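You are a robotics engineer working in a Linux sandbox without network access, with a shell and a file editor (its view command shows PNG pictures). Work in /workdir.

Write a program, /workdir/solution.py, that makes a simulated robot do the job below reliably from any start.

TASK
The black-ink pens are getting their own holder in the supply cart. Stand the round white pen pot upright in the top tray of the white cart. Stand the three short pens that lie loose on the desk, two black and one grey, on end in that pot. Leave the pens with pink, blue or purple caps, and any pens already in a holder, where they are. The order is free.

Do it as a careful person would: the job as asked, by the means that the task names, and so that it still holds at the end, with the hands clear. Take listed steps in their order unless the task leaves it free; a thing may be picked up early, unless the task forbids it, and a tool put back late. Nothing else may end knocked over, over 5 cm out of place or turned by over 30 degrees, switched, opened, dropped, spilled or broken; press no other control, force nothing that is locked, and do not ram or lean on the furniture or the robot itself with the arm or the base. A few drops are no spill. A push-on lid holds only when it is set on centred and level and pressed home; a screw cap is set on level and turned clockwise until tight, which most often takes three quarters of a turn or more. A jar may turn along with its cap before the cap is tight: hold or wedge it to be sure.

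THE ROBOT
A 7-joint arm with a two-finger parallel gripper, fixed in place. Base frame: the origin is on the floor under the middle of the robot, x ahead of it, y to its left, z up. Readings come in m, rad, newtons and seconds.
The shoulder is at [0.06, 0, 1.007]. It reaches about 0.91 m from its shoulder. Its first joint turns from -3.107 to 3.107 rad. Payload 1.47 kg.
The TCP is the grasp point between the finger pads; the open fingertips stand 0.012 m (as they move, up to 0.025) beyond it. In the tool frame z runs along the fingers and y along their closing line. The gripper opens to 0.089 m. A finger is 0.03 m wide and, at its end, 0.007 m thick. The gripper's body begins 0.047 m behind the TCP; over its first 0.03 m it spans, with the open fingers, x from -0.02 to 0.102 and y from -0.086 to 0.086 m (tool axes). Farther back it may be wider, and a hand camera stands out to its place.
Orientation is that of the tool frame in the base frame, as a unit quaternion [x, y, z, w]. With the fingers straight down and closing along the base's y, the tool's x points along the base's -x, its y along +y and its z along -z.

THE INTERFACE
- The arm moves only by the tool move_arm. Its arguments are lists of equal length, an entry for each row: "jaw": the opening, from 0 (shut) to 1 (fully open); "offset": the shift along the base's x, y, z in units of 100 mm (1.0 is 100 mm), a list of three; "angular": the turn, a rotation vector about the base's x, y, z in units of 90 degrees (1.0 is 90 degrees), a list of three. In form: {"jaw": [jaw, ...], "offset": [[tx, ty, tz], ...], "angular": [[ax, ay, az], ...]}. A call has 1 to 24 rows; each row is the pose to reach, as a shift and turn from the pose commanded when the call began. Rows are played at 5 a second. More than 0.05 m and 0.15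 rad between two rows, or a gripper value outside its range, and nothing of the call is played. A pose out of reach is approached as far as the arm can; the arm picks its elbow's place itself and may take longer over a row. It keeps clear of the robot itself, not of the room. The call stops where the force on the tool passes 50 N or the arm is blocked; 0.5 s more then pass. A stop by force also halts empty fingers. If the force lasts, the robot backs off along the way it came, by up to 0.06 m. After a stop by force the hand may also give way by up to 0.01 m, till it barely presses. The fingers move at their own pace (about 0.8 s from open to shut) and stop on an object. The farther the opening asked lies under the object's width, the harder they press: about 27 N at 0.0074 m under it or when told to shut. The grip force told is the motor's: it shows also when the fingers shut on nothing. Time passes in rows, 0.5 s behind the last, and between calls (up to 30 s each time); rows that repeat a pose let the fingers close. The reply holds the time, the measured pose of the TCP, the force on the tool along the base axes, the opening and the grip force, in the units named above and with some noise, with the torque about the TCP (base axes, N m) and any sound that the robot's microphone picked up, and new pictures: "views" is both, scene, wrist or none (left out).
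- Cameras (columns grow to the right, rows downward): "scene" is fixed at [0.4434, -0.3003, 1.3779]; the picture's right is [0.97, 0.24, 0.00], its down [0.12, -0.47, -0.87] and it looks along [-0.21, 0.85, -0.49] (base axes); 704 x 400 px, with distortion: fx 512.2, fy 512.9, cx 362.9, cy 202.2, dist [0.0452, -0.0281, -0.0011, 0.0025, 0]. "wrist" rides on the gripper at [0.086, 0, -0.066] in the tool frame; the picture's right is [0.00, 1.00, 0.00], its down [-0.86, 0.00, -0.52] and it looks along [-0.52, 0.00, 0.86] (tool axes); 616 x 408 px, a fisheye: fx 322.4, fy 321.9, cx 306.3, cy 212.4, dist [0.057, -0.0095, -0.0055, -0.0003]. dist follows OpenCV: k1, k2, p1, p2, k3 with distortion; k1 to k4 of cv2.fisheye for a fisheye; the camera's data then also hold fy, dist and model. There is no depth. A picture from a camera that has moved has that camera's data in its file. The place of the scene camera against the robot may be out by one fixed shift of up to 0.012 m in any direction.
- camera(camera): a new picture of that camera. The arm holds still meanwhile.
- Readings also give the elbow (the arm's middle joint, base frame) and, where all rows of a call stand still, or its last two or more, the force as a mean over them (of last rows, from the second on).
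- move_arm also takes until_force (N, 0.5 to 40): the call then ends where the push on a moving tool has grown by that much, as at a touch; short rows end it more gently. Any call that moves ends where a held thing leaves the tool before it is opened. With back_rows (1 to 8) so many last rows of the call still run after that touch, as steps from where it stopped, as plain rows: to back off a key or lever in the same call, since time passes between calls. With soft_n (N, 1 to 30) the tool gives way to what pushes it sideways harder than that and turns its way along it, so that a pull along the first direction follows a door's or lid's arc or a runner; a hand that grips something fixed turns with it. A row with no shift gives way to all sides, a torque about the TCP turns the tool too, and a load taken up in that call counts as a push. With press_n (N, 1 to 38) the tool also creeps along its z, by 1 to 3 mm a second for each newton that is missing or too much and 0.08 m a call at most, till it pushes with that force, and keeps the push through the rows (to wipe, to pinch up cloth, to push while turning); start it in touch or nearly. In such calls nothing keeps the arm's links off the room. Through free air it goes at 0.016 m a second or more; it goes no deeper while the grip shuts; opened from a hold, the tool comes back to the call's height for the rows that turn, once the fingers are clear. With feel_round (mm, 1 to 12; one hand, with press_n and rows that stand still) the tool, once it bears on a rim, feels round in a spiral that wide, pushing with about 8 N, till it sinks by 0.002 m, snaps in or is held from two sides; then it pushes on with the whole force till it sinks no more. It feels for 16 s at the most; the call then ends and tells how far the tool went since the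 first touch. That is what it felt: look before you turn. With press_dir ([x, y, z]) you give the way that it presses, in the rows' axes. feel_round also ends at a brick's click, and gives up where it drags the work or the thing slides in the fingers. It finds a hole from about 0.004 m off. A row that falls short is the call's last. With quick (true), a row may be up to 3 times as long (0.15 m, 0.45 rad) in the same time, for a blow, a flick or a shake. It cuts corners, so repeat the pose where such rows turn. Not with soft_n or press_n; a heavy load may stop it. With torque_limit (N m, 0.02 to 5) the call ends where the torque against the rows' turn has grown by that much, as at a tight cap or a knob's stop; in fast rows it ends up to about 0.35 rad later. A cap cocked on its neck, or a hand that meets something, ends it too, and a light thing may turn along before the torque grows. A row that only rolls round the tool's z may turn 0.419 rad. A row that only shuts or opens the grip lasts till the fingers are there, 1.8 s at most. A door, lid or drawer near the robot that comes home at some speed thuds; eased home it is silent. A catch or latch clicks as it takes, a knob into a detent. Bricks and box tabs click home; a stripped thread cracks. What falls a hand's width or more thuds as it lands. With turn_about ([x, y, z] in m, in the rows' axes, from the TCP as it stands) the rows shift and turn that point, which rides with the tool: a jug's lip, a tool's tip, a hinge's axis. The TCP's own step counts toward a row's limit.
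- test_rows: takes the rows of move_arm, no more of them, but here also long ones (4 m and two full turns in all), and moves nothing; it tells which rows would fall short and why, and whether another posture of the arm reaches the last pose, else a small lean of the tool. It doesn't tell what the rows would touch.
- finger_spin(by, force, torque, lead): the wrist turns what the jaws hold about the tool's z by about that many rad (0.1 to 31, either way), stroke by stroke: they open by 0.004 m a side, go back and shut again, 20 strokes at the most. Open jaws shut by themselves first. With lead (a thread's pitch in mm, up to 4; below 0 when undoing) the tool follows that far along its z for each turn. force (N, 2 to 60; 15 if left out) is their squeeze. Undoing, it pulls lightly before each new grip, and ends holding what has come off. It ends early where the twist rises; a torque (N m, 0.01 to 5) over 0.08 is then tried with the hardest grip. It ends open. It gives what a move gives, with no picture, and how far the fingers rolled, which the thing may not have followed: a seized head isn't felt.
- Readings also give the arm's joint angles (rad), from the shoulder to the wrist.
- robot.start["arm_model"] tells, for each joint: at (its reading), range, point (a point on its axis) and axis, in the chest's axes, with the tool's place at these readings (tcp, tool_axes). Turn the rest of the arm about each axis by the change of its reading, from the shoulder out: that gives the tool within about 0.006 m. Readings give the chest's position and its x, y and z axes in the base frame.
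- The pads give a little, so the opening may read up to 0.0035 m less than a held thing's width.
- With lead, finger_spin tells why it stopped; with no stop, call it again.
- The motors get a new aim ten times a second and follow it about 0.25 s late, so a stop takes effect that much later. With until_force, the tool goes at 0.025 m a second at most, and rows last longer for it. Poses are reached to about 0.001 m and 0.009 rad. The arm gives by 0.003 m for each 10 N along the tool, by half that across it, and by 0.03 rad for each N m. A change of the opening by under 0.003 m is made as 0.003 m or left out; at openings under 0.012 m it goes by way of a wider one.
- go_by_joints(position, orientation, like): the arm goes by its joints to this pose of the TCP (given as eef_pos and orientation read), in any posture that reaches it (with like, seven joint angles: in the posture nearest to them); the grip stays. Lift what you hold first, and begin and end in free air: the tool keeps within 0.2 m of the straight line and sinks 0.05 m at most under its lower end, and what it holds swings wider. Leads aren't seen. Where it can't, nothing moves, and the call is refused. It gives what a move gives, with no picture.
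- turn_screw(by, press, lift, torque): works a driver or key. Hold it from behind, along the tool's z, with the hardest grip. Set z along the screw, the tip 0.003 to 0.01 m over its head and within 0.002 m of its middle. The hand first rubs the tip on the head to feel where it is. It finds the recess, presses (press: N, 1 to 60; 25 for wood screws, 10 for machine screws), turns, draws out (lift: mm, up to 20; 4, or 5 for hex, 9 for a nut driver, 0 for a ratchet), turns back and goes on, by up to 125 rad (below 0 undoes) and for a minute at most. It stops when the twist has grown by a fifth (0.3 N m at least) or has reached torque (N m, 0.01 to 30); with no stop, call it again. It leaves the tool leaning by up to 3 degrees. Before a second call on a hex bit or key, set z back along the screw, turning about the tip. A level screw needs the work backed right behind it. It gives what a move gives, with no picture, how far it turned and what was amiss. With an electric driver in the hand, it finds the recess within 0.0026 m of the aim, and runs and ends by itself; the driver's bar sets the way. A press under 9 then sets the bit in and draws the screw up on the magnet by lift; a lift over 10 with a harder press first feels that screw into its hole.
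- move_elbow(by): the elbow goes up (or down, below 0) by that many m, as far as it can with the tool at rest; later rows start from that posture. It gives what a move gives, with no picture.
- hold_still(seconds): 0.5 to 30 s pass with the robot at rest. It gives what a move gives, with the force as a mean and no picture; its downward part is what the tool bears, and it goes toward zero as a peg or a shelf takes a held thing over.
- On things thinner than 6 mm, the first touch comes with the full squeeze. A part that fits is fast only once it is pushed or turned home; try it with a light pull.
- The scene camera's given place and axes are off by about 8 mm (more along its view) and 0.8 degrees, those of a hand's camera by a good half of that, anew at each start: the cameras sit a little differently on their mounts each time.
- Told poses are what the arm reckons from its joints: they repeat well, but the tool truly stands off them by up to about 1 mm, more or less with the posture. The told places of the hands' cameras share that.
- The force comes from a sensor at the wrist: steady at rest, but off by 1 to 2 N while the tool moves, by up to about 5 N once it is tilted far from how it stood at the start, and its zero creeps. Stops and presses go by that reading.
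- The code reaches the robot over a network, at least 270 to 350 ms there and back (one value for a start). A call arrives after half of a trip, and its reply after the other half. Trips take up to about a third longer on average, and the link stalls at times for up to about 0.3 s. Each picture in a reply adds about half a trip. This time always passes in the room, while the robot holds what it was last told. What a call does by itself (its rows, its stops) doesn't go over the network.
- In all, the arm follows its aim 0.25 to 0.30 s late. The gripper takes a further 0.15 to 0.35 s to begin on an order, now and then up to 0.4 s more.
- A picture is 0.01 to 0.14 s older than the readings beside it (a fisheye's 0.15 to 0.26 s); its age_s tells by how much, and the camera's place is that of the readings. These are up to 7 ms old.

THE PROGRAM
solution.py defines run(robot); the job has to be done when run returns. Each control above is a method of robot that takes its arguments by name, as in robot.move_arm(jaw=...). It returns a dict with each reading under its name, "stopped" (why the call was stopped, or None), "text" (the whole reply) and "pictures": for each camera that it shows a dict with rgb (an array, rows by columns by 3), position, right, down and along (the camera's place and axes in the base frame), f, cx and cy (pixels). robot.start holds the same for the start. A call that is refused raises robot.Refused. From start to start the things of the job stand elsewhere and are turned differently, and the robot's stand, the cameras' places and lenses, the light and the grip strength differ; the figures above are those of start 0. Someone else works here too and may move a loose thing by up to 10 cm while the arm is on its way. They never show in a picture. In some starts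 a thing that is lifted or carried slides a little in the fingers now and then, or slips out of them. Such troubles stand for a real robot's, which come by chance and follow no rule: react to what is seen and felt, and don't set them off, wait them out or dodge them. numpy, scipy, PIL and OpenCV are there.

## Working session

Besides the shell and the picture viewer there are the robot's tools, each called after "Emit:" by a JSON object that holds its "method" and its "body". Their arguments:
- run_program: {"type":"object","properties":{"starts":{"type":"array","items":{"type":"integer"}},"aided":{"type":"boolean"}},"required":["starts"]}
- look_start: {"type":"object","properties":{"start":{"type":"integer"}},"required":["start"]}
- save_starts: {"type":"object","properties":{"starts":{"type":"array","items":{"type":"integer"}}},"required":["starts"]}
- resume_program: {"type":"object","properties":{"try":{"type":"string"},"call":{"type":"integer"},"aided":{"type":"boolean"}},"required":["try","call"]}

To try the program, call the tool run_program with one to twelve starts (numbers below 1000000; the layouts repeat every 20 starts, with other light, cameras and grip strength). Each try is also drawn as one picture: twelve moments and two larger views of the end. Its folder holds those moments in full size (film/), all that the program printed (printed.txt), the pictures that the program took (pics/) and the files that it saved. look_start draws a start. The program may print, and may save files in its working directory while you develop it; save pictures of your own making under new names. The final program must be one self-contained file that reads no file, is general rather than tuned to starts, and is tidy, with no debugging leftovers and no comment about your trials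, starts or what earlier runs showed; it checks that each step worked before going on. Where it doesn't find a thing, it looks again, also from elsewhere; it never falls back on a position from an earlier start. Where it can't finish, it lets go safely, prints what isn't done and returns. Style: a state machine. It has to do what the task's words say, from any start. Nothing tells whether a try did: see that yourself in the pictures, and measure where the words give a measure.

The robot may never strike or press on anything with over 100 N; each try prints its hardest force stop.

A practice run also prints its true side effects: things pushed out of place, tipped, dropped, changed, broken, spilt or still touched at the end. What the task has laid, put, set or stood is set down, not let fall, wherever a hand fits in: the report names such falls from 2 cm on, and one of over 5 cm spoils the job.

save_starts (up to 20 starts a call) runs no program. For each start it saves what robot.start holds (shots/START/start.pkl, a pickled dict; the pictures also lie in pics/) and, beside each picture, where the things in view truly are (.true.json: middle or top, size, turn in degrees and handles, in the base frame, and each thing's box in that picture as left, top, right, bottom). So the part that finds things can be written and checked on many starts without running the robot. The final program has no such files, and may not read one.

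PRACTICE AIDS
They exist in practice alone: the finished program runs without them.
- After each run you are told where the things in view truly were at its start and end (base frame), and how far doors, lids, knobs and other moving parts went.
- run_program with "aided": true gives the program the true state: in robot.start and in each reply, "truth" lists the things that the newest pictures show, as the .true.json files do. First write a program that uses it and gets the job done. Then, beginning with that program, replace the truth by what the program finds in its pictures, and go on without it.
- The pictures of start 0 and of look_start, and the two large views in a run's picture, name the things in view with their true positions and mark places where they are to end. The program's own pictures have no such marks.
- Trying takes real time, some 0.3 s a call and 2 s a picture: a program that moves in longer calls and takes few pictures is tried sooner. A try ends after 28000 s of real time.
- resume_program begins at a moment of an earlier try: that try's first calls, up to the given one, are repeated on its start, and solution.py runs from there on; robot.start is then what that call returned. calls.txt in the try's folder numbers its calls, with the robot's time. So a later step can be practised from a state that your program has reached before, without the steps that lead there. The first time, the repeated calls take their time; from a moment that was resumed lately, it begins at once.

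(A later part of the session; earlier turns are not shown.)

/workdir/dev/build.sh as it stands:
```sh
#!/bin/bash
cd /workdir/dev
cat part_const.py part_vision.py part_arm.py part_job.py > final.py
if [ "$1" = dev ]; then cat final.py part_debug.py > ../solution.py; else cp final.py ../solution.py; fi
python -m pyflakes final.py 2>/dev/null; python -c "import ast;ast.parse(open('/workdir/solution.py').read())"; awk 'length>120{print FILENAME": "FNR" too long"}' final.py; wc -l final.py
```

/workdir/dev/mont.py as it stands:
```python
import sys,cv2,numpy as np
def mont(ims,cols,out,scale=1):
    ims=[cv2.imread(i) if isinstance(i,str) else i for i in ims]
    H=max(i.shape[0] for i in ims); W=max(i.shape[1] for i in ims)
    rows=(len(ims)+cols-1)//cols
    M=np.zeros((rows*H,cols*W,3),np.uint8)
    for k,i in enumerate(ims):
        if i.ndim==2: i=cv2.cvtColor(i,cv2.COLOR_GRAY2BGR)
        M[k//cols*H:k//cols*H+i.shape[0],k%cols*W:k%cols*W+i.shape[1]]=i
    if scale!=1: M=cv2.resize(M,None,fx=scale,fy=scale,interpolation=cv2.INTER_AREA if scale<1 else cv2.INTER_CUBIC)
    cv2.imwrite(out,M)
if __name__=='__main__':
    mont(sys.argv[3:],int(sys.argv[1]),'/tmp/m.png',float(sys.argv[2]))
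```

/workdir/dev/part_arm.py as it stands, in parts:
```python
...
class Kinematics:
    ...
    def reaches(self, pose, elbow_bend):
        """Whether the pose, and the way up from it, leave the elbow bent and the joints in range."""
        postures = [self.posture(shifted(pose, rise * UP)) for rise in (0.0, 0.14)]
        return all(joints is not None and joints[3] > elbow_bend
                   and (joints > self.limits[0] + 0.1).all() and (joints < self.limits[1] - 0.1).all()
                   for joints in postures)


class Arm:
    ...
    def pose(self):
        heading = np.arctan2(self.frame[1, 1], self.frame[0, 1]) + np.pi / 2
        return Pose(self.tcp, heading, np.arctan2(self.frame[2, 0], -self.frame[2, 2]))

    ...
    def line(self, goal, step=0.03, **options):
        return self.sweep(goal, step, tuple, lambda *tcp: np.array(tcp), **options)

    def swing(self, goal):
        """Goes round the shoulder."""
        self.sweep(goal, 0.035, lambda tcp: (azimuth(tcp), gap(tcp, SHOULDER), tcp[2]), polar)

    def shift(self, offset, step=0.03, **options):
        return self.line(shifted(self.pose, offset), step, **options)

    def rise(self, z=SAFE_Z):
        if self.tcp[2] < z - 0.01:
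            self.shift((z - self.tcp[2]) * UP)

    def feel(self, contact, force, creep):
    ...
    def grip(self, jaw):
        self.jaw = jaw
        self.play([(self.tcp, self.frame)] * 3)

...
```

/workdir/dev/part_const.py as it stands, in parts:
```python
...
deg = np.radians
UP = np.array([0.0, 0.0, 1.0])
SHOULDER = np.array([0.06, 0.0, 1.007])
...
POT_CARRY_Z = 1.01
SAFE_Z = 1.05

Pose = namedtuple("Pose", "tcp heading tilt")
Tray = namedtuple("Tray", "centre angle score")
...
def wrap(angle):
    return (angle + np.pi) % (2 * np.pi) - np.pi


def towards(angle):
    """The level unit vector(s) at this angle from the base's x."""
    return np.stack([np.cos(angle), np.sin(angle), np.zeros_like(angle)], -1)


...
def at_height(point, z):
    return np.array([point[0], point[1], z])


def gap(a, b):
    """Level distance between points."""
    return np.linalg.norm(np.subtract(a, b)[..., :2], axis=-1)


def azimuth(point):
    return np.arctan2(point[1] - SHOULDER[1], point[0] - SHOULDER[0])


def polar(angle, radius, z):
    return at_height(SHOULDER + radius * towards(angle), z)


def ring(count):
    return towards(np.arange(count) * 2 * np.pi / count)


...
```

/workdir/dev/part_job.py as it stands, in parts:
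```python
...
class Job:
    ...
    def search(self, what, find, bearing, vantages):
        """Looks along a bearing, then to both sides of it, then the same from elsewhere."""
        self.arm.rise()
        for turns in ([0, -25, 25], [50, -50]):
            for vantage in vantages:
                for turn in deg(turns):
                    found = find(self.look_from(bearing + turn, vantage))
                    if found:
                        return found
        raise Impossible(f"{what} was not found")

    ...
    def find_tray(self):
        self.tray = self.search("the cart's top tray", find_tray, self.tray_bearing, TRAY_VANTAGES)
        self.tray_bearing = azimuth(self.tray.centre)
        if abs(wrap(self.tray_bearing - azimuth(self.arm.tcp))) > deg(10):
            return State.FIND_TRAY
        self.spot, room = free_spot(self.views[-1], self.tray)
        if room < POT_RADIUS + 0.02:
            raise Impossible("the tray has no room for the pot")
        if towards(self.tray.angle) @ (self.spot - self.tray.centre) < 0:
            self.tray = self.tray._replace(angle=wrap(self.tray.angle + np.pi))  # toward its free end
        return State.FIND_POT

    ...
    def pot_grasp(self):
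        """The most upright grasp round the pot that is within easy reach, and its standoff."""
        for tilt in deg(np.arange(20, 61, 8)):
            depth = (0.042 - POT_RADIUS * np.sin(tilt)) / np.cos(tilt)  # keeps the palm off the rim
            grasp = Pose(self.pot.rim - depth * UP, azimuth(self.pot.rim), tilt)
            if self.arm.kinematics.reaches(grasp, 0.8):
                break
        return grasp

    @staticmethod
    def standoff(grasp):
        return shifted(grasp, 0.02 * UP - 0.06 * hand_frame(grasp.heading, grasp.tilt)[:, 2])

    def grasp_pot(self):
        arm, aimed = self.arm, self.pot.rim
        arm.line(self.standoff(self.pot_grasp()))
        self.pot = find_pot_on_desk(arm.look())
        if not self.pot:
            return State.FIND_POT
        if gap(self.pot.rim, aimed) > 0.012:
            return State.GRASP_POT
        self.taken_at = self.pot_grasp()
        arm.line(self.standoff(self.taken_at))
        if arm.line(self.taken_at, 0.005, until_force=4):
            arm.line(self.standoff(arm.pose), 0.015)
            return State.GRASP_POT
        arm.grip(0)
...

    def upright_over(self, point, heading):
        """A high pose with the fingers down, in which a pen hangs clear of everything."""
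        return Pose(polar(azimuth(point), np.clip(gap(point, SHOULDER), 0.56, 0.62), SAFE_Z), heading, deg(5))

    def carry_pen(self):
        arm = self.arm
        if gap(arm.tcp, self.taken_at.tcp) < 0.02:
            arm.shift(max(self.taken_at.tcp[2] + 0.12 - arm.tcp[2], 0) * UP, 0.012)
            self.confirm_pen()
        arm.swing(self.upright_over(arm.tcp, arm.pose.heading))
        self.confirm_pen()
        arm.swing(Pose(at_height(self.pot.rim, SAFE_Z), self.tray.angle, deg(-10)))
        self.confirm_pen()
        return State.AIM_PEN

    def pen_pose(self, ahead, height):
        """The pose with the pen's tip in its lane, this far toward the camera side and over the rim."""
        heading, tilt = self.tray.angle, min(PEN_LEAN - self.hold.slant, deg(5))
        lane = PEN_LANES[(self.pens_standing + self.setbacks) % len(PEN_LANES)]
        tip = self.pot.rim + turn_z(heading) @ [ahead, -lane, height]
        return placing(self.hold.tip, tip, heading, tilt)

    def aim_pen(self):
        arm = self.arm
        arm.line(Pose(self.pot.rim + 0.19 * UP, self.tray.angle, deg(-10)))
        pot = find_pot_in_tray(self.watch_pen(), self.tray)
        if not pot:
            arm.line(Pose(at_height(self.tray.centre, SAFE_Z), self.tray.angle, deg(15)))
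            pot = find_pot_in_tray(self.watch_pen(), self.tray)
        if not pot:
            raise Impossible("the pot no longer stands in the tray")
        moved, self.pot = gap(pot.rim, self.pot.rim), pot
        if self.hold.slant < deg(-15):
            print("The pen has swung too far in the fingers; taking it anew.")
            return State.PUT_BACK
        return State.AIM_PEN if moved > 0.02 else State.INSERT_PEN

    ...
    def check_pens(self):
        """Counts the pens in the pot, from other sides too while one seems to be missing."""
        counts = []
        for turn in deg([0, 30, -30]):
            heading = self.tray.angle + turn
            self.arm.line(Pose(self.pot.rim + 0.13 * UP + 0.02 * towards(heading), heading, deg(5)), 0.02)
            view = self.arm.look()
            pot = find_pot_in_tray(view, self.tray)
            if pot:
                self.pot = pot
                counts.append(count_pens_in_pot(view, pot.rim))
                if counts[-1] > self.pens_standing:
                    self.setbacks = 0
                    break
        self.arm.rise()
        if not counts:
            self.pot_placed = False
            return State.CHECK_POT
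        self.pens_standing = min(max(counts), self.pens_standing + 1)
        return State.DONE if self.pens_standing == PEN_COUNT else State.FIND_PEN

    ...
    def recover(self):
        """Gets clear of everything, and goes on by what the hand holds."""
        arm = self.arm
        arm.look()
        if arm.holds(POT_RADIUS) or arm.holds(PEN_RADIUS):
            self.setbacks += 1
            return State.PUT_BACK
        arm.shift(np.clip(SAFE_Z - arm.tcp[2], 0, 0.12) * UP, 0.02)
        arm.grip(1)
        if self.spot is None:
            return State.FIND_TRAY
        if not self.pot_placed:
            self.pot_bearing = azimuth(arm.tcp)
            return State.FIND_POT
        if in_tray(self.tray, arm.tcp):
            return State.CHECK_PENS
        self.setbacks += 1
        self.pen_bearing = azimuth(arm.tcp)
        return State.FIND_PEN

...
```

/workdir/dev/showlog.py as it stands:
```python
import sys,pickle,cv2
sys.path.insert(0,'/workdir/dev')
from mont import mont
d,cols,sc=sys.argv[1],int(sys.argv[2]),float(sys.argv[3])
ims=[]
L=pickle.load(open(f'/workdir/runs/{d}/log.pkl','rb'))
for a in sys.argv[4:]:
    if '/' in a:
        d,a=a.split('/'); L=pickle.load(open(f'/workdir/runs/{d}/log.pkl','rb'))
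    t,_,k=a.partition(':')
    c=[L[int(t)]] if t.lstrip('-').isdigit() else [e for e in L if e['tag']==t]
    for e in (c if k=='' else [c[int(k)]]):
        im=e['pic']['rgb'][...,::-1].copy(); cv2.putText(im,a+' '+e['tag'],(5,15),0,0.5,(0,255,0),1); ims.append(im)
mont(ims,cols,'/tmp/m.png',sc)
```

```bash
cd /workdir/dev; python - <<'EOF'
c=open('part_const.py').read()
c=c.replace('''def ring(count):''','''def within(radius, point):
    """The point, drawn in toward the shoulder if it lies farther out than radius."""
    return polar(azimuth(point), min(gap(point, SHOULDER), radius), point[2])


def ring(count):''')
c=c.replace("SAFE_Z = 1.05\n","SAFE_Z = 1.05\nSAFE_RADIUS = 0.6                             # what the arm reaches at that height\n")
open('part_const.py','w').write(c)
a=open('part_arm.py').read()
a=a.replace('''    def rise(self, z=SAFE_Z):
        if self.tcp[2] < z - 0.01:
            self.shift((z - self.tcp[2]) * UP)
''','''    def rise(self):
        """Goes straight up until clear of the things, then on to the safe height."""
        if self.tcp[2] < 0.9:
            self.shift((0.92 - self.tcp[2]) * UP, 0.02)
        if self.tcp[2] < SAFE_Z - 0.01:
            self.line(self.pose._replace(tcp=within(SAFE_RADIUS, at_height(self.tcp, SAFE_Z))))
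''')
open('part_arm.py','w').write(a)
j=open('part_job.py').read()
j=j.replace('''        if towards(self.tray.angle) @ (self.spot - self.tray.centre) < 0:
            self.tray = self.tray._replace(angle=wrap(self.tray.angle + np.pi))  # toward its free end
''','')
j=j.replace('''    def upright_over(self, point, heading):
        """A high pose with the fingers down, in which a pen hangs clear of everything."""
        return Pose(polar(azimuth(point), np.clip(gap(point, SHOULDER), 0.56, 0.62), SAFE_Z), heading, deg(5))
''','''    @staticmethod
    def high_over(point, heading, tilt=deg(5)):
        """A high pose with the fingers down, in which a pen hangs clear of everything."""
        return Pose(polar(azimuth(point), SAFE_RADIUS, SAFE_Z), heading, tilt)

    def pot_heading(self):
        """Over the pot the camera faces the tray's free end, and more toward the robot for reach."""
        side = np.sign(wrap(azimuth(self.spot) - azimuth(self.tray.centre)))
        return azimuth(self.pot.rim) + side * deg(np.interp(gap(self.pot.rim, SHOULDER), [0.66, 0.76], [100, 130]))
''')
j=j.replace("self.upright_over(","self.high_over(")
j=j.replace("arm.swing(Pose(at_height(self.pot.rim, SAFE_Z), self.tray.angle, deg(-10)))","arm.swing(self.high_over(self.pot.rim, self.pot_heading(), deg(-10)))")
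j=j.replace("heading, tilt = self.tray.angle, min","heading, tilt = self.pot_heading(), min")
j=j.replace("arm.line(Pose(self.pot.rim + 0.19 * UP, self.tray.angle, deg(-10)))","arm.line(Pose(within(0.64, self.pot.rim + 0.19 * UP), self.pot_heading(), deg(-10)))")
j=j.replace("arm.line(Pose(at_height(self.tray.centre, SAFE_Z), self.tray.angle, deg(15)))","arm.line(self.high_over(self.spot, self.pot_heading(), deg(15)))")
j=j.replace('''            heading = self.tray.angle + turn
            self.arm.line(Pose(self.pot.rim + 0.13 * UP + 0.02 * towards(heading), heading, deg(5)), 0.02)
''','''            heading = self.pot_heading() + turn
            above = within(0.66, self.pot.rim + 0.13 * UP + 0.02 * towards(heading))
            self.arm.line(Pose(above, heading, deg(5)), 0.02)
''')
j=j.replace("        arm.shift(np.clip(SAFE_Z - arm.tcp[2], 0, 0.12) * UP, 0.02)\n        arm.grip(1)\n","        arm.rise()\n        arm.grip(1)\n")
j=j.replace("for tilt in deg(np.arange(20, 61, 8)):","for tilt in deg(np.arange(0, 61, 6)):").replace("reaches(grasp, 0.8)","reaches(grasp, 0.6)")
open('part_job.py','w').write(j)
EOF
./build.sh dev; grep "count_pens\|track_pen" ../runs/006_start0/out.txt | cut -c1-170; python showlog.py 006_start0 3 0.7 check_pens
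```

```text
954 final.py
    > track_pen 19 Hold(point=([-0.0118,  0.    ,  0.0213]), slant=(0.7553981633974483), tip=([0.0694, 0.003 , 0.1076]))
    > track_pen 20 Hold(point=([-0.0118,  0.    ,  0.0213]), slant=(0.7503981633974482), tip=([0.0687, 0.0024, 0.1076]))
    > count_pens_in_pot 21 1
    > track_pen 25 Hold(point=([-0.0118, -0.    ,  0.0213]), slant=(0.6753981633974483), tip=([0.0626, 0.0036, 0.1142]))
    > track_pen 26 Hold(point=([-0.0118, -0.    ,  0.0213]), slant=(0.6853981633974483), tip=([0.0632, 0.0036, 0.113 ]))
    > count_pens_in_pot 27 3
    > track_pen 31 Hold(point=([-0.0118,  0.    ,  0.0213]), slant=(0.7853981633974483), tip=([0.0723, 0.003 , 0.1055]))
    > track_pen 32 Hold(point=([-0.0118,  0.    ,  0.0213]), slant=(0.7953981633974483), tip=([0.0728, 0.0024, 0.1043]))
    > count_pens_in_pot 33 3
```

View /tmp/m.png

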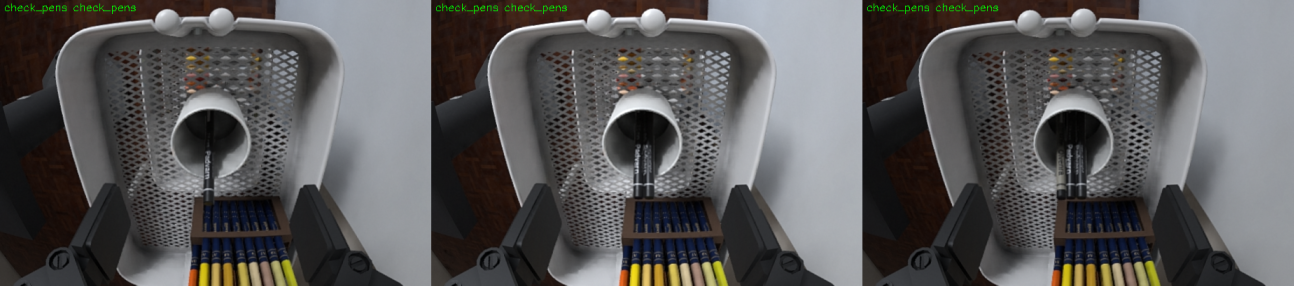

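Emit:
{"method": "run_program", "body": {"starts": [10,11,12,13,14,15,16,17,18,19], "aided": true}}

```text
start 10: the program ran to its end; ended at 782 s after 282 calls; force stops 0; side effects: none; picture: runs/007_start10/film.png
truly, at the start (base frame, m): pen pot middle [0.399, 0.628, 0.809], turned 166.0 degrees; cart top tray top [0.0, 0.65, 0.692], turned 0.0 degrees; drawing pen middle [0.45, 0.412, 0.766], turned 0.0 degrees; drawing pen middle [0.53, 0.442, 0.766], turned 0.0 degrees; fineliner middle [0.6, 0.439, 0.765], turned 0.0 degrees; drawing pen cap middle [0.45, 0.468, 0.766], turned 0.0 degrees
truly, at the end (base frame, m): pen pot middle [-0.063, 0.649, 0.741], turned -157.0 degrees; drawing pen middle [-0.061, 0.673, 0.769], turned 123.0 degrees; drawing pen middle [-0.05, 0.652, 0.764], turned 95.0 degrees; fineliner middle [-0.058, 0.659, 0.761], turned -7.0 degrees; brush pen cap middle [0.056, 0.657, 0.855], turned -58.0 degrees; brush pen cap middle [0.071, 0.643, 0.855], turned -75.0 degrees; brush pen cap middle [0.056, 0.672, 0.855], turned -57.0 degrees; brush pen cap middle [0.071, 0.662, 0.855], turned 18.0 degrees; brush pen cap middle [0.056, 0.686, 0.855], turned -84.0 degrees; brush pen cap middle [0.086, 0.643, 0.855], turned -105.0 degrees; brush pen cap middle [0.071, 0.676, 0.855], turned 0.0 degrees; brush pen cap middle [0.056, 0.705, 0.855], turned -104.0 degrees; brush pen cap middle [0.071, 0.691, 0.855], turned -125.0 degrees; brush pen cap middle [0.091, 0.657, 0.855], turned -9.0 degrees; brush pen cap middle [0.086, 0.672, 0.855], turned -37.0 degrees; brush pen cap middle [0.1, 0.643, 0.855], turned -35.0 degrees
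LIFT_POT: the arm fell short of its aim
LIFT_POT: the arm fell short of its aim
LIFT_POT: the arm fell short of its aim
LIFT_POT: the arm fell short of its aim
LIFT_POT: the arm fell short of its aim
LIFT_POT: the arm fell short of its aim
LIFT_POT: the arm fell short of its aim
LIFT_POT: the arm fell short of its aim
LIFT_POT: the arm fell short of its aim
LIFT_POT: the arm fell short of its aim
LIFT_POT: the arm fell short of its aim
The pot stands in the top tray with the three pens in it.

start 11: the program did not end by itself; ended at 171 s after 66 calls; force stops 0; side effects: ink is still touched; picture: runs/007_start11/film.png
truly, at the start (base frame, m): pen pot middle [0.572, 0.635, 0.809], turned -142.0 degrees; cart top tray top [0.05, 0.65, 0.692], turned 0.0 degrees; drawing pen middle [0.5, 0.412, 0.766], turned 0.0 degrees; drawing pen middle [0.58, 0.442, 0.766], turned 0.0 degrees; fineliner middle [0.65, 0.439, 0.765], turned 0.0 degrees; brush pen cap middle [0.121, 0.643, 0.855], turned -75.0 degrees; brush pen cap middle [0.136, 0.643, 0.855], turned -105.0 degrees; brush pen cap middle [0.15, 0.643, 0.855], turned -35.0 degrees; brush pen cap middle [0.165, 0.643, 0.855], turned 5.0 degrees; brush pen cap middle [0.185, 0.643, 0.855], turned -50.0 degrees; brush pen cap middle [0.199, 0.643, 0.855], turned 5.0 degrees; brush pen cap middle [0.106, 0.657, 0.855], turned -58.0 degrees; brush pen cap middle [0.141, 0.657, 0.855], turned -9.0 degrees; brush pen cap middle [0.155, 0.657, 0.855], turned -160.0 degrees; brush pen cap middle [0.214, 0.643, 0.855], turned -50.0 degrees; brush pen cap middle [0.121, 0.662, 0.855], turned 18.0 degrees
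truly, at the end (base frame, m): pen pot middle [-0.015, 0.654, 0.741], turned -103.0 degrees; cart top tray top [0.05, 0.65, 0.692], turned 0.0 degrees; drawing pen middle [0.0, 0.659, 0.892], turned 128.0 degrees; drawing pen middle [0.58, 0.442, 0.766], turned 0.0 degrees; fineliner middle [0.65, 0.439, 0.765], turned 0.0 degrees; drawing pen cap middle [-0.017, 0.653, 0.838], turned 128.0 degrees; brush pen cap middle [0.106, 0.657, 0.855], turned -58.0 degrees; brush pen cap middle [0.106, 0.672, 0.855], turned -57.0 degrees; brush pen cap middle [0.106, 0.705, 0.855], turned -104.0 degrees; brush pen cap middle [0.121, 0.662, 0.855], turned 18.0 degrees; brush pen cap middle [0.121, 0.643, 0.855], turned -75.0 degrees; brush pen cap middle [0.106, 0.72, 0.855], turned -125.0 degrees; brush pen cap middle [0.106, 0.734, 0.855], turned -96.0 degrees; brush pen cap middle [0.136, 0.643, 0.855], turned -105.0 degrees; brush pen cap middle [0.106, 0.748, 0.855], turned -93.0 degrees; brush pen cap middle [0.141, 0.657, 0.855], turned -9.0 degrees
The pot slid in the fingers; taking it anew.

start 12: the program ran to its end; ended at 265 s after 111 calls; force stops 0; side effects: pen pot tipped; picture: runs/007_start12/film.png
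truly, at the start (base frame, m): pen pot middle [0.481, 0.608, 0.809], turned -34.0 degrees; cart top tray top [0.05, 0.65, 0.692], turned 0.0 degrees; drawing pen middle [0.5, 0.412, 0.766], turned 0.0 degrees; drawing pen middle [0.58, 0.442, 0.766], turned 0.0 degrees; fineliner middle [0.65, 0.439, 0.765], turned 0.0 degrees
truly, at the end (base frame, m): pen pot middle [0.673, 0.711, 0.801], turned 75.0 degrees; cart top tray top [0.05, 0.65, 0.692], turned 0.0 degrees; drawing pen middle [0.5, 0.412, 0.766], turned 0.0 degrees; drawing pen middle [0.58, 0.442, 0.766], turned 0.0 degrees; fineliner middle [0.653, 0.439, 0.765], turned 0.0 degrees
LIFT_POT: the arm fell short of its aim
LIFT_POT: the arm fell short of its aim
LIFT_POT: the arm fell short of its aim
CARRY_POT: stopped in row 12: the held thing left the tool; the commanded pose is now the 
Not finished: the pot, standing upright, was not found.
The pot does not stand in the tray.
3 of the 3 pens do not stand in the pot.

start 13: the program ran to its end; ended at 377 s after 120 calls; force stops 0; side effects: none; picture: runs/007_start13/film.png
truly, at the start (base frame, m): pen pot middle [0.707, 0.162, 0.809], turned -99.0 degrees; cart top tray top [0.353, 0.424, 0.692], turned -45.0 degrees; drawing pen middle [0.503, -0.062, 0.766], turned -45.0 degrees; drawing pen middle [0.581, -0.097, 0.766], turned -45.0 degrees; fineliner middle [0.629, -0.149, 0.765], turned -45.0 degrees; brush pen cap middle [0.398, 0.369, 0.855], turned -120.0 degrees; brush pen cap middle [0.409, 0.359, 0.855], turned -150.0 degrees; brush pen cap middle [0.419, 0.348, 0.855], turned -80.0 degrees; brush pen cap middle [0.429, 0.338, 0.855], turned -40.0 degrees; brush pen cap middle [0.398,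 0.39, 0.855], turned -103.0 degrees; brush pen cap middle [0.423, 0.365, 0.855], turned -54.0 degrees; brush pen cap middle [0.443, 0.324, 0.855], turned -95.0 degrees; brush pen cap middle [0.412, 0.383, 0.855], turned -27.0 degrees; brush pen cap middle [0.433, 0.355, 0.855], turned 155.0 degrees; brush pen cap middle [0.443, 0.345, 0.855], turned -91.0 degrees; brush pen cap middle [0.454, 0.314, 0.855], turned -40.0 degrees
truly, at the end (base frame, m): pen pot middle [0.316, 0.465, 0.741], turned -52.0 degrees; drawing pen middle [0.338, 0.467, 0.768], turned 92.0 degrees; drawing pen middle [0.329, 0.445, 0.769], turned 83.0 degrees; fineliner middle [0.326, 0.46, 0.76], turned 52.0 degrees; brush pen cap middle [0.398, 0.39, 0.855], turned -103.0 degrees; brush pen cap middle [0.408, 0.4, 0.855], turned -102.0 degrees; brush pen cap middle [0.419, 0.41, 0.855], turned -129.0 degrees; brush pen cap middle [0.432, 0.424, 0.855], turned -149.0 degrees; brush pen cap middle [0.398, 0.369, 0.855], turned -120.0 degrees; brush pen cap middle [0.412, 0.383, 0.855], turned -27.0 degrees; brush pen cap middle [0.422, 0.393, 0.855], turned -45.0 degrees; brush pen cap middle [0.442, 0.434, 0.855], turned -170.0 degrees; brush pen cap middle [0.432, 0.403, 0.855], turned -170.0 degrees; brush pen cap middle [0.443, 0.413, 0.855], turned 39.0 degrees; brush pen cap middle [0.453, 0.444, 0.855], turned -141.0 degrees; brush pen cap middle [0.409, 0.359, 0.855], turned -150.0 degrees
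truly, parts that move: sliding door slides from -790 (shut) to 0 (open) mm: 0 at the start, 0 to 0 on the way, 0 at the end
The pot stands in the top tray with the three pens in it.

start 14: the program ran to its end; ended at 357 s after 113 calls; force stops 0; side effects: none; picture: runs/007_start14/film.png
truly, at the start (base frame, m): pen pot middle [0.785, 0.074, 0.809], turned 135.0 degrees; cart top tray top [0.353, 0.424, 0.692], turned -45.0 degrees; drawing pen middle [0.503, -0.062, 0.766], turned -45.0 degrees; drawing pen middle [0.581, -0.097, 0.766], turned -45.0 degrees; fineliner middle [0.629, -0.149, 0.765], turned -45.0 degrees; brush pen cap middle [0.454, 0.314, 0.855], turned -40.0 degrees; brush pen cap middle [0.443, 0.324, 0.855], turned -95.0 degrees; brush pen cap middle [0.464, 0.303, 0.855], turned -95.0 degrees; brush pen cap middle [0.429, 0.338, 0.855], turned -40.0 degrees; brush pen cap middle [0.474, 0.293, 0.855], turned -30.0 degrees; brush pen cap middle [0.419, 0.348, 0.855], turned -80.0 degrees; brush pen cap middle [0.409, 0.359, 0.855], turned -150.0 degrees; brush pen cap middle [0.454, 0.334, 0.855], turned -115.0 degrees; brush pen cap middle [0.474, 0.314, 0.855], turned 40.0 degrees; brush pen cap middle [0.443, 0.345, 0.855], turned -91.0 degrees; brush pen cap middle [0.485, 0.303, 0.855], turned -68.0 degrees
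truly, at the end (base frame, m): pen pot middle [0.304, 0.473, 0.741], turned -170.0 degrees; drawing pen middle [0.322, 0.468, 0.767], turned 84.0 degrees; drawing pen middle [0.318, 0.481, 0.764], turned 85.0 degrees; fineliner middle [0.317, 0.456, 0.766], turned 58.0 degrees; brush pen cap middle [0.398, 0.39, 0.855], turned -103.0 degrees; brush pen cap middle [0.408, 0.4, 0.855], turned -102.0 degrees; brush pen cap middle [0.419, 0.41, 0.855], turned -129.0 degrees; brush pen cap middle [0.432, 0.424, 0.855], turned -149.0 degrees; brush pen cap middle [0.398, 0.369, 0.855], turned -120.0 degrees; brush pen cap middle [0.412, 0.383, 0.855], turned -27.0 degrees; brush pen cap middle [0.422, 0.393, 0.855], turned -45.0 degrees; brush pen cap middle [0.442, 0.434, 0.855], turned -170.0 degrees; brush pen cap middle [0.432, 0.403, 0.855], turned -170.0 degrees; brush pen cap middle [0.443, 0.413, 0.855], turned 39.0 degrees; brush pen cap middle [0.453, 0.444, 0.855], turned -141.0 degrees; brush pen cap middle [0.409, 0.359, 0.855], turned -150.0 degrees
CARRY_POT: stopped in row 1: the held thing left the tool; the commanded pose is now the m
The pot stands in the top tray with the three pens in it.

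start 15: the program did not end by itself; ended at 229 s after 78 calls; force stops 0; side effects: ink is still touched; picture: runs/007_start15/film.png
truly, at the start (base frame, m): pen pot middle [0.561, 0.595, 0.809], turned 160.0 degrees; cart top tray top [0.0, 0.65, 0.692], turned 0.0 degrees; drawing pen middle [0.45, 0.412, 0.766], turned 0.0 degrees; drawing pen middle [0.53, 0.442, 0.766], turned 0.0 degrees; fineliner middle [0.6, 0.439, 0.765], turned 0.0 degrees; brush pen cap middle [0.071, 0.643, 0.855], turned -75.0 degrees; brush pen cap middle [0.086, 0.643, 0.855], turned -105.0 degrees; brush pen cap middle [0.1, 0.643, 0.855], turned -35.0 degrees; brush pen cap middle [0.056, 0.657, 0.855], turned -58.0 degrees; brush pen cap middle [0.115, 0.643, 0.855], turned 5.0 degrees; brush pen cap middle [0.071, 0.662, 0.855], turned 18.0 degrees; brush pen cap middle [0.091, 0.657, 0.855], turned -9.0 degrees; brush pen cap middle [0.056, 0.672, 0.855], turned -57.0 degrees; brush pen cap middle [0.105, 0.657, 0.855], turned -160.0 degrees; brush pen cap middle [0.135, 0.643, 0.855], turned -50.0 degrees; brush pen cap middle [0.12, 0.657, 0.855], turned -46.0 degrees
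truly, at the end (base frame, m): pen pot middle [-0.068, 0.652, 0.741], turned -150.0 degrees; cart top tray top [0.0, 0.65, 0.692], turned 0.0 degrees; drawing pen middle [-0.052, 0.662, 0.767], turned 128.0 degrees; drawing pen middle [-0.071, 0.625, 0.927], turned 117.0 degrees; fineliner middle [0.6, 0.439, 0.765], turned 0.0 degrees; drawing pen cap middle [-0.1, 0.614, 0.88], turned 117.0 degrees; brush pen cap middle [0.056, 0.657, 0.855], turned -58.0 degrees; brush pen cap middle [0.071, 0.643, 0.855], turned -75.0 degrees; brush pen cap middle [0.071, 0.662, 0.855], turned 18.0 degrees; brush pen cap middle [0.086, 0.643, 0.855], turned -105.0 degrees; brush pen cap middle [0.056, 0.72, 0.855], turned -125.0 degrees; brush pen cap middle [0.086, 0.672, 0.855], turned -37.0 degrees; brush pen cap middle [0.091, 0.657, 0.855], turned -9.0 degrees; brush pen cap middle [0.056, 0.734, 0.855], turned -96.0 degrees; brush pen cap middle [0.1, 0.643, 0.855], turned -35.0 degrees; brush pen cap middle [0.056, 0.748, 0.855], turned -93.0 degrees
SURVEY: the arm fell short of its aim

start 16: the program ran to its end; ended at 550 s after 211 calls; force stops 0; side effects: none; picture: runs/007_start16/film.png
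truly, at the start (base frame, m): pen pot middle [0.4, 0.6, 0.809], turned -15.0 degrees; cart top tray top [0.0, 0.65, 0.692], turned 0.0 degrees; drawing pen middle [0.45, 0.412, 0.766], turned 0.0 degrees; drawing pen middle [0.53, 0.442, 0.766], turned 0.0 degrees; fineliner middle [0.6, 0.439, 0.765], turned 0.0 degrees; drawing pen cap middle [0.45, 0.468, 0.766], turned 0.0 degrees; drawing pen cap middle [0.53, 0.498, 0.766], turned 0.0 degrees; fineliner cap middle [0.6, 0.493, 0.766], turned 0.0 degrees; brush pen cap middle [0.178, 0.643, 0.855], turned 15.0 degrees; brush pen cap middle [0.193, 0.657, 0.855], turned 80.0 degrees; brush pen cap middle [0.164, 0.643, 0.855], turned -50.0 degrees; brush pen cap middle [0.178, 0.657, 0.855], turned -23.0 degrees; brush pen cap middle [0.193, 0.672, 0.855], turned -129.0 degrees; brush pen cap middle [0.149, 0.643, 0.855], turned 5.0 degrees; brush pen cap middle [0.164, 0.657, 0.855], turned 85.0 degrees; brush pen cap middle [0.193, 0.686, 0.855], turned 39.0 degrees
truly, at the end (base frame, m): pen pot middle [0.4, 0.6, 0.809], turned -15.0 degrees; cart top tray top [0.0, 0.65, 0.692], turned 0.0 degrees; drawing pen middle [0.45, 0.412, 0.766], turned 0.0 degrees; drawing pen middle [0.53, 0.442, 0.766], turned 0.0 degrees; fineliner middle [0.6, 0.439, 0.765], turned 0.0 degrees
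FIND_TRAY: the arm fell short of its aim
FIND_TRAY: the arm fell short of its aim
FIND_TRAY: the arm fell short of its aim
Not finished: the step FIND_TRAY keeps failing.
The pot does not stand in the tray.
3 of the 3 pens do not stand in the pot.

start 17: the program ran to its end; ended at 330 s after 132 calls; force stops 0; side effects: none; picture: runs/007_start17/film.png
truly, at the start (base frame, m): pen pot middle [0.575, 0.254, 0.809], turned 62.0 degrees; cart top tray top [0.05, 0.6, 0.692], turned 0.0 degrees; drawing pen middle [0.5, 0.362, 0.766], turned 0.0 degrees; drawing pen middle [0.58, 0.392, 0.766], turned 0.0 degrees; fineliner middle [0.65, 0.389, 0.765], turned 0.0 degrees; brush pen cap middle [0.228, 0.593, 0.855], turned 15.0 degrees; brush pen cap middle [0.214, 0.593, 0.855], turned -50.0 degrees; brush pen cap middle [0.199, 0.593, 0.855], turned 5.0 degrees; brush pen cap middle [0.185, 0.593, 0.855], turned -50.0 degrees; brush pen cap middle [0.243, 0.607, 0.855], turned 80.0 degrees; brush pen cap middle [0.228, 0.607, 0.855], turned -23.0 degrees; brush pen cap middle [0.214, 0.607, 0.855], turned 85.0 degrees; brush pen cap middle [0.165, 0.593, 0.855], turned 5.0 degrees; brush pen cap middle [0.199, 0.612, 0.855], turned -72.0 degrees; brush pen cap middle [0.185, 0.607, 0.855], turned -70.0 degrees; brush pen cap middle [0.243, 0.622, 0.855], turned -129.0 degrees
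truly, at the end (base frame, m): pen pot middle [0.575, 0.254, 0.809], turned 62.0 degrees; cart top tray top [0.05, 0.6, 0.692], turned 0.0 degrees; drawing pen middle [0.5, 0.362, 0.766], turned 0.0 degrees; drawing pen middle [0.58, 0.392, 0.766], turned 0.0 degrees; fineliner middle [0.65, 0.389, 0.765], turned 0.0 degrees; drawing pen cap middle [0.5, 0.418, 0.766], turned 0.0 degrees; drawing pen cap middle [0.58, 0.448, 0.766], turned 0.0 degrees; fineliner cap middle [0.65, 0.443, 0.766], turned 0.0 degrees; brush pen cap middle [0.717, 0.509, 0.766], turned 177.0 degrees; brush pen cap middle [0.773, 0.504, 0.766], turned -177.0 degrees
truly, parts that move: sliding door slides from -790 (shut) to 0 (open) mm: 0 at the start, 0 to 0 on the way, 0 at the end
Not finished: the step FIND_POT keeps failing.
The pot does not stand in the tray.
3 of the 3 pens do not stand in the pot.

start 18: the program ran to its end; ended at 126 s after 46 calls; force stops 0; side effects: none; picture: runs/007_start18/film.png
truly, at the start (base frame, m): pen pot middle [0.67, 0.179, 0.809], turned 12.0 degrees; cart top tray top [0.389, 0.46, 0.692], turned -45.0 degrees; drawing pen middle [0.539, -0.027, 0.766], turned -45.0 degrees; drawing pen middle [0.617, -0.062, 0.766], turned -45.0 degrees; fineliner middle [0.664, -0.113, 0.765], turned -45.0 degrees; brush pen cap middle [0.434, 0.425, 0.855], turned -103.0 degrees; brush pen cap middle [0.434, 0.404, 0.855], turned -120.0 degrees; brush pen cap middle [0.444, 0.435, 0.855], turned -102.0 degrees; brush pen cap middle [0.444, 0.394, 0.855], turned -150.0 degrees; brush pen cap middle [0.447, 0.418, 0.855], turned -27.0 degrees; brush pen cap middle [0.454, 0.446, 0.855], turned -129.0 degrees; brush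 pen cap middle [0.458, 0.428, 0.855], turned -45.0 degrees; brush pen cap middle [0.454, 0.384, 0.855], turned -80.0 degrees; brush pen cap middle [0.458, 0.401, 0.855], turned -54.0 degrees; brush pen cap middle [0.464, 0.415, 0.855], turned -82.0 degrees; brush pen cap middle [0.468, 0.439, 0.855], turned -170.0 degrees
truly, at the end (base frame, m): pen pot middle [0.67, 0.179, 0.809], turned 12.0 degrees; cart top tray top [0.389, 0.46, 0.692], turned -45.0 degrees; drawing pen middle [0.539, -0.027, 0.766], turned -45.0 degrees; drawing pen middle [0.617, -0.062, 0.766], turned -45.0 degrees; fineliner middle [0.664, -0.113, 0.765], turned -45.0 degrees; drawing pen cap middle [0.578, 0.013, 0.766], turned -45.0 degrees; drawing pen cap middle [0.656, -0.022, 0.766], turned -45.0 degrees; brush pen cap middle [0.531, 0.328, 0.855], turned 35.0 degrees; brush pen cap middle [0.51, 0.328, 0.855], turned -30.0 degrees; fineliner cap middle [0.702, -0.075, 0.766], turned -45.0 degrees; brush pen cap middle [0.541, 0.338, 0.855], turned -174.0 degrees; brush pen cap middle [0.52, 0.339, 0.855], turned -68.0 degrees; brush pen cap middle [0.499, 0.339, 0.855], turned -95.0 degrees; brush pen cap middle [0.551, 0.349, 0.855], turned -6.0 degrees; brush pen cap middle [0.51, 0.349, 0.855], turned 40.0 degrees; brush pen cap middle [0.534, 0.352, 0.855], turned 155.0 degrees
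Not finished: the cart's top tray was not found.
The pot does not stand in the tray.
3 of the 3 pens do not stand in the pot.

start 19: the program ran to its end; ended at 388 s after 176 calls; force stops 0; side effects: none; picture: runs/007_start19/film.png
truly, at the start (base frame, m): pen pot middle [0.508, 0.237, 0.809], turned 87.0 degrees; cart top tray top [0.05, 0.6, 0.692], turned 0.0 degrees; drawing pen middle [0.5, 0.362, 0.766], turned 0.0 degrees; drawing pen middle [0.58, 0.392, 0.766], turned 0.0 degrees; fineliner middle [0.65, 0.389, 0.765], turned 0.0 degrees; brush pen cap middle [0.15, 0.593, 0.855], turned -35.0 degrees; brush pen cap middle [0.136, 0.593, 0.855], turned -105.0 degrees; brush pen cap middle [0.165, 0.593, 0.855], turned 5.0 degrees; brush pen cap middle [0.121, 0.593, 0.855], turned -75.0 degrees; brush pen cap middle [0.185, 0.593, 0.855], turned -50.0 degrees; brush pen cap middle [0.199, 0.593, 0.855], turned 5.0 degrees; brush pen cap middle [0.214, 0.593, 0.855], turned -50.0 degrees; brush pen cap middle [0.155, 0.607, 0.855], turned -160.0 degrees; brush pen cap middle [0.141, 0.607, 0.855], turned -9.0 degrees; brush pen cap middle [0.17, 0.607, 0.855], turned -46.0 degrees; brush pen cap middle [0.185, 0.607, 0.855], turned -70.0 degrees
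truly, at the end (base frame, m): pen pot middle [0.508, 0.237, 0.809], turned 87.0 degrees; cart top tray top [0.05, 0.6, 0.692], turned 0.0 degrees; drawing pen middle [0.5, 0.362, 0.766], turned 0.0 degrees; drawing pen middle [0.58, 0.392, 0.766], turned 0.0 degrees; fineliner middle [0.65, 0.389, 0.765], turned 0.0 degrees; drawing pen cap middle [0.5, 0.418, 0.766], turned 0.0 degrees; drawing pen cap middle [0.58, 0.448, 0.766], turned 0.0 degrees; fineliner cap middle [0.65, 0.443, 0.766], turned 0.0 degrees; brush pen cap middle [0.717, 0.509, 0.766], turned 177.0 degrees
Not finished: the step FIND_POT keeps failing.
The pot does not stand in the tray.
3 of the 3 pens do not stand in the pot.
```

```bash
cd /workdir/runs; f(){ cut -c1-175; }; for s in 11 15; do echo == $s; tail -7 007_start$s/out.txt | f; tail -3 007_start$s/printed.txt | f; done; echo == 15a; head -12 007_start15/out.txt | f; echo == 16; grep -m14 -v "^STATE survey" 007_start16/out.txt | f; grep "find_tray " 007_start16/out.txt | sed -n 4,9p | f; grep -B2 -m1 "fell short" 007_start16/out.txt | f; echo == 18; grep "find_tray " 007_start18/out.txt | head -8 | f; echo == 17; grep -A9 -m1 "STATE grasp_pot" 007_start17/out.txt | f;  echo == 12; grep -B4 -A4 "left the tool; the commanded pose is  " 007_start12/out.txt | f; echo == 14; grep -B4 -A5 "left the tool; the commanded pose is  " 007_start14/out.txt | f
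```

```text
== 11
      see 19 drawing pen [-0.02, 0.634, 0.927] 125.0 147 tool [14.6 -0.6 51.2]
    > track_pen 19 Hold(point=([-0.0118, -0.    ,  0.0213]), slant=(0.7353981633974482), tip=([ 0.0687, -0.0018,  0.1103]))
    > find_pot_in_tray 19 Pot(rim=([-0.0197,  0.6513,  0.79  ]), score=(0.5931457))
STATE insert_pen
   169.7 [-0.0086  0.6565  0.9438] [197. -25.] F [-0.3, -0.3, -0.1] op 0.0112 [ 1.66  0.69  0.26  1.21 -0.63  1.32 -1.4 ]  
   170.8 [-0.0086  0.6564  0.9443] [197. -25.] F [-0.2, -0.2, -0.1] op 0.0112 [ 1.66  0.69  0.26  1.2  -0.63  1.32 -1.4 ]  
      see 20 drawing pen [0.0, 0.659, 0.892] 128.0 163 tool [14.3 -0.1 51.1]
The pot slid in the fingers; taking it anew.
== 15
   218.7 [0.5297 0.3951 0.9097] [90. 45.] F [-0.4, 0.8, -0.1] op 0.0112 [ 0.51  0.35  0.04  1.93  1.1   0.74 -1.84]  
   221.2 [0.5195 0.3863 1.0502] [90.  5.] F [0.4, -0.1, -0.2] op 0.0112 [ 0.76  0.4  -0.12  1.3   0.12  1.4  -0.94]  
   226.0 [-0.0589  0.5879  1.0497] [202. -10.] F [-0.3, 0.2, -0.3] op 0.0112 [ 1.58  0.44  0.36  1.25 -0.33  1.47 -1.58]  
STATE aim_pen
   227.7 [-0.0648  0.6277  0.9798] [202. -10.] F [-0.1, 0.1, -0.8] op 0.0112 [ 1.6   0.61  0.35  1.2  -0.38  1.36 -1.56]  
   228.8 [-0.0648  0.6277  0.9798] [202. -10.] F [-0.1, 0.0, -0.5] op 0.0112 [ 1.6   0.61  0.35  1.2  -0.38  1.36 -1.56]  
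      see 21 drawing pen [-0.071, 0.625, 0.927] 117.0 147 tool [15.9 -0.2 50.8]
SURVEY: the arm fell short of its aim
== 15a
   0.0 [0.0258 0.4779 1.1453] [180.   0.] F [0.0, 0.0, 0.0] op 0.0887 [ 1.62  0.04  0.02  1.48 -0.    1.62 -1.5 ]  
STATE survey
   2.6 [0.0237 0.4984 1.1497] [94. 42.] F [-0.1, 0.5, 0.0] op 0.0887 [ 1.61 -0.42  0.03  2.26  0.02  0.57 -0.01]  
   3.7 [0.0237 0.4986 1.1497] [94. 42.] F [-0.2, 0.7, 0.1] op 0.0887 [ 1.61 -0.42  0.03  2.26  0.02  0.57 -0.01]  
    > find_tray 1 Tray(centre=([-0.0035,  0.6505,  0.792 ]), angle=(-0.01), score=(0.5648594))
    > find_pot_on_desk 1 Pot(rim=([0.1296, 0.7229, 0.858 ]), score=(0.19020236))
   8.7 [0.3165 0.4288 1.1499] [59. 42.] F [-0.6, 1.0, -0.4] op 0.0887 [ 1.01 -0.42  0.01  2.26  0.01  0.58 -0.01]  
   9.8 [0.3164 0.4288 1.1499] [59. 42.] F [-0.4, 1.0, -0.2] op 0.0887 [ 1.02 -0.42  0.01  2.26  0.01  0.58 -0.01]  
    > find_tray 2 Tray(centre=([0.0104, 0.6495, 0.792 ]), angle=(-0.01), score=(0.356757))
    > find_pot_on_desk 2 Pot(rim=([0.5659, 0.5982, 0.858 ]), score=(0.4892004))
   18.4 [-0.2275  0.4086  1.1498] [125.  42.] F [0.2, -0.4, 0.3] op 0.0887 [ 3.04 -0.57 -0.69  2.21 -0.68  0.72  0.48]  
!! SURVEY: the arm fell short of its aim
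== 16
   0.0 [0.3891 0.3656 1.1015] [180.   0.] F [0.0, 0.0, 0.0] op 0.0887 [ 0.83  0.06  0.    1.59  0.    1.5  -2.3 ]  
   3.6 [0.3945 0.371  1.1501] [48. 42.] F [-0.5, -0.2, 0.5] op 0.0887 [ 0.81 -0.43  0.02  2.26  0.02  0.58 -0.01]  
   4.7 [0.3946 0.3712 1.1502] [48. 42.] F [-0.3, -0.2, 0.3] op 0.0887 [ 0.81 -0.42  0.02  2.26  0.02  0.58 -0.01]  
    > find_tray 1 Tray(centre=([0.507 , 0.4767, 0.792 ]), angle=(1.5707963267948966), score=(0.29953688))
    > find_pot_on_desk 1 Pot(rim=([0.4045, 0.5967, 0.858 ]), score=(0.4953373))
   9.6 [0.5471 0.1137 1.1507] [13. 42.] F [-0.5, -0.4, 0.5] op 0.0887 [ 0.22 -0.42  0.01  2.25  0.    0.58  0.  ]  
   11.5 [0.5475 0.1129 1.1506] [13. 42.] F [-0.4, -0.7, 0.4] op 0.0887 [ 0.22 -0.42  0.    2.25  0.    0.58  0.  ]  
    > find_tray 2 Tray(centre=([0.5269, 0.3892, 0.792 ]), angle=(0.0), score=(0.22542685))
    > find_pot_on_desk 2 None
   16.1 [0.1193 0.496  1.1496] [83. 42.] F [-0.7, 0.2, 0.5] op 0.0887 [ 1.41 -0.42  0.04  2.26  0.02  0.58 -0.01]  
   17.2 [0.1205 0.4961 1.1498] [83. 42.] F [-0.4, 0.3, 0.1] op 0.0887 [ 1.41 -0.43  0.03  2.26  0.03  0.57 -0.02]  
    > find_tray 3 Tray(centre=([-0.0471,  0.7101,  0.792 ]), angle=(1.5707963267948966), score=(0.4064396))
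    > find_pot_on_desk 3 Pot(rim=([0.3951, 0.6046, 0.858 ]), score=(0.485065))
STATE find_tray
    > find_tray 4 None
    > find_tray 5 None
    > find_tray 6 None
    > find_tray 7 None
    > find_tray 8 None
    > find_tray 9 Tray(centre=([-0.0183,  0.6456,  0.792 ]), angle=(0.01), score=(0.43083477))
    > find_tray 32 None
   197.3 [-0.3178  0.3706  1.1217] [135.  36.] F [0.1, 0.6, -0.4] op 0.0887 [ 3.06 -0.33 -0.61  2.12 -0.35  0.69  0.26]  
!! FIND_TRAY: the arm fell short of its aim
== 18
    > find_tray 1 Tray(centre=([0.4166, 0.5779, 0.792 ]), angle=(0.7853981633974483), score=(0.28772882))
    > find_tray 2 Tray(centre=([0.6499, 0.0273, 0.792 ]), angle=(0.7853981633974483), score=(0.29226884))
    > find_tray 3 Tray(centre=([0.3666, 0.4662, 0.792 ]), angle=(2.336194490192345), score=(0.36043137))
    > find_tray 4 None
    > find_tray 5 None
    > find_tray 6 None
    > find_tray 7 None
    > find_tray 8 Tray(centre=([0.3977, 0.4558, 0.792 ]), angle=(2.3861944901923446), score=(0.43265736))
== 17
STATE grasp_pot
   134.4 [0.5789 0.2601 0.8957] [27.  0.] F [-0.1, 0.4, -0.2] op 0.0887 [ 0.46  0.43  0.    1.67  0.    1.03 -0.  ]  
   135.5 [0.5786 0.2603 0.8959] [27.  0.] F [0.0, 0.3, -0.2] op 0.0887 [0.46 0.43 0.   1.68 0.   1.03 0.  ]  
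      see 24 pen pot [0.575, 0.254, 0.809] 62.0 0 tool [-6.1  4.2 86.9]
      see 24 drawing pen [0.5, 0.362, 0.766] 0.0 90 tool [ -24.6 -125.9  130.1]
      see 24 drawing pen [0.58, 0.392, 0.766] 0.0 90 tool [  60.4 -116.8  130.2]
      see 24 fineliner [0.65, 0.389, 0.765] 0.0 90 tool [121.6 -82.6 131.1]
    > find_pot_on_desk 24 None
STATE find_pot
   137.5 [0.5781 0.2602 0.92  ] [27.  0.] F [-0.1, 0.0, -0.1] op 0.0887 [0.46 0.41 0.01 1.64 0.   1.09 0.  ]  
== 12
== 14
      see 8 pen pot [0.785, 0.075, 0.995] 135.0 0 tool [-2.1  0.2 14.9]
    > sag -0.002
STATE carry_pot
   55.9 [0.303  0.473  1.0113] [63. 12.] F [0.4, -0.5, -0.7] op 0.0759 [ 0.67  0.03  0.43  1.95 -0.01  0.96  0.01]  thud
   56.6 [0.3029 0.4728 1.0104] [63. 12.] F [0.4, -0.2, -0.8] op 0.026 [ 0.67  0.03  0.43  1.95 -0.01  0.95  0.01] stopped in row 1: the held thing left the tool; the commanded
!! CARRY_POT: stopped in row 1: the held thing left the tool; the commanded pose is now the measured one
STATE recover
   57.8 [0.3029 0.4729 1.0104] [63. 12.] F [0.4, -0.1, -0.6] op 0.0 [ 0.67  0.03  0.43  1.95 -0.01  0.95  0.01]  
   59.4 [0.3029 0.4732 1.0505] [63. 12.] F [0.2, -0.3, -0.8] op 0.0 [ 0.67  0.01  0.43  1.86 -0.    1.06  0.  ]  
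   61.9 [0.3028 0.4732 1.0504] [63. 12.] F [0.4, -0.3, -0.8] op 0.0888 [ 0.67  0.01  0.43  1.86 -0.    1.06  0.  ]  
```

```bash
cd /workdir/runs; f(){ cut -c1-175; }; grep -B6 -A5 "^!! CARRY_POT" 007_start12/out.txt | f; echo; grep -A3 "^STATE find_pot" 007_start17/out.txt | head -5 | f; grep "find_pot_on_desk" 007_start17/out.txt | head -5 | f; tail -3 007_start11/calls.txt 007_start15/calls.txt; cd ../dev; python showlog.py 007_start16 3 0.7 3 4 007_start18/3 4 007_start17/24 007_start12/recover:-1
```

```text
STATE carry_pot
   186.4 [-0.0299  0.6514  1.0107] [98. 12.] F [-0.1, -0.1, -0.3] op 0.08 [ 1.71  0.48  0.    1.33 -0.01  1.13  0.  ]  
   187.5 [-0.0295  0.6515  1.0105] [98. 12.] F [-0.1, -0.2, -0.5] op 0.08 [ 1.7   0.48  0.    1.33 -0.01  1.13  0.  ]  
      see 28 pen pot [-0.029, 0.65, 0.994] 20.0 1 tool [-4.9  0.2 15.8]
    > sag 0.001
   192.7 [-0.0296  0.6509  0.7965] [98. 12.] F [-0.3, -0.7, 0.4] op 0.0208 [ 1.7   0.7   0.    1.62 -0.    0.62 -0.  ] stopped in row 12: the held thing left the tool; the com
!! CARRY_POT: stopped in row 12: the held thing left the tool; the commanded pose is now the measured one
STATE recover
   193.8 [-0.0296  0.6512  0.7965] [98. 12.] F [-0.4, -0.5, 0.6] op 0.0072 [ 1.7   0.7   0.    1.62  0.    0.62 -0.  ]  
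      see 29 pen pot [0.008, 0.66, 0.742] 15.0 2 tool [-7.7 38.5 54. ]
STATE put_back
   196.3 [-0.0295  0.6509  0.9202] [98. 12.] F [-0.3, -0.3, -0.7] op 0.0072 [ 1.69  0.52  0.03  1.52 -0.01  0.89  0.  ]  

STATE find_pot
   124.0 [0.5939 0.2727 1.0999] [27. 42.] F [-0.3, 0.1, 0.3] op 0.0887 [ 0.48 -0.06 -0.    2.06 -0.    0.41  0.  ]  
   126.0 [0.5948 0.2732 1.1   ] [27. 42.] F [-0.4, 0.0, 0.1] op 0.0887 [ 0.48 -0.06 -0.    2.06 -0.    0.41 -0.  ]  
    > find_pot_on_desk 23 Pot(rim=([0.5789, 0.2612, 0.858 ]), score=(0.86629957))
--
    > find_pot_on_desk 1 Pot(rim=([0.1906, 0.5987, 0.858 ]), score=(0.10618273))
    > find_pot_on_desk 2 Pot(rim=([0.5751, 0.2628, 0.858 ]), score=(0.7336939))
    > find_pot_on_desk 3 None
    > find_pot_on_desk 23 Pot(rim=([0.5789, 0.2612, 0.858 ]), score=(0.86629957))
    > find_pot_on_desk 24 Nonetail: option used in invalid context -- 3
```

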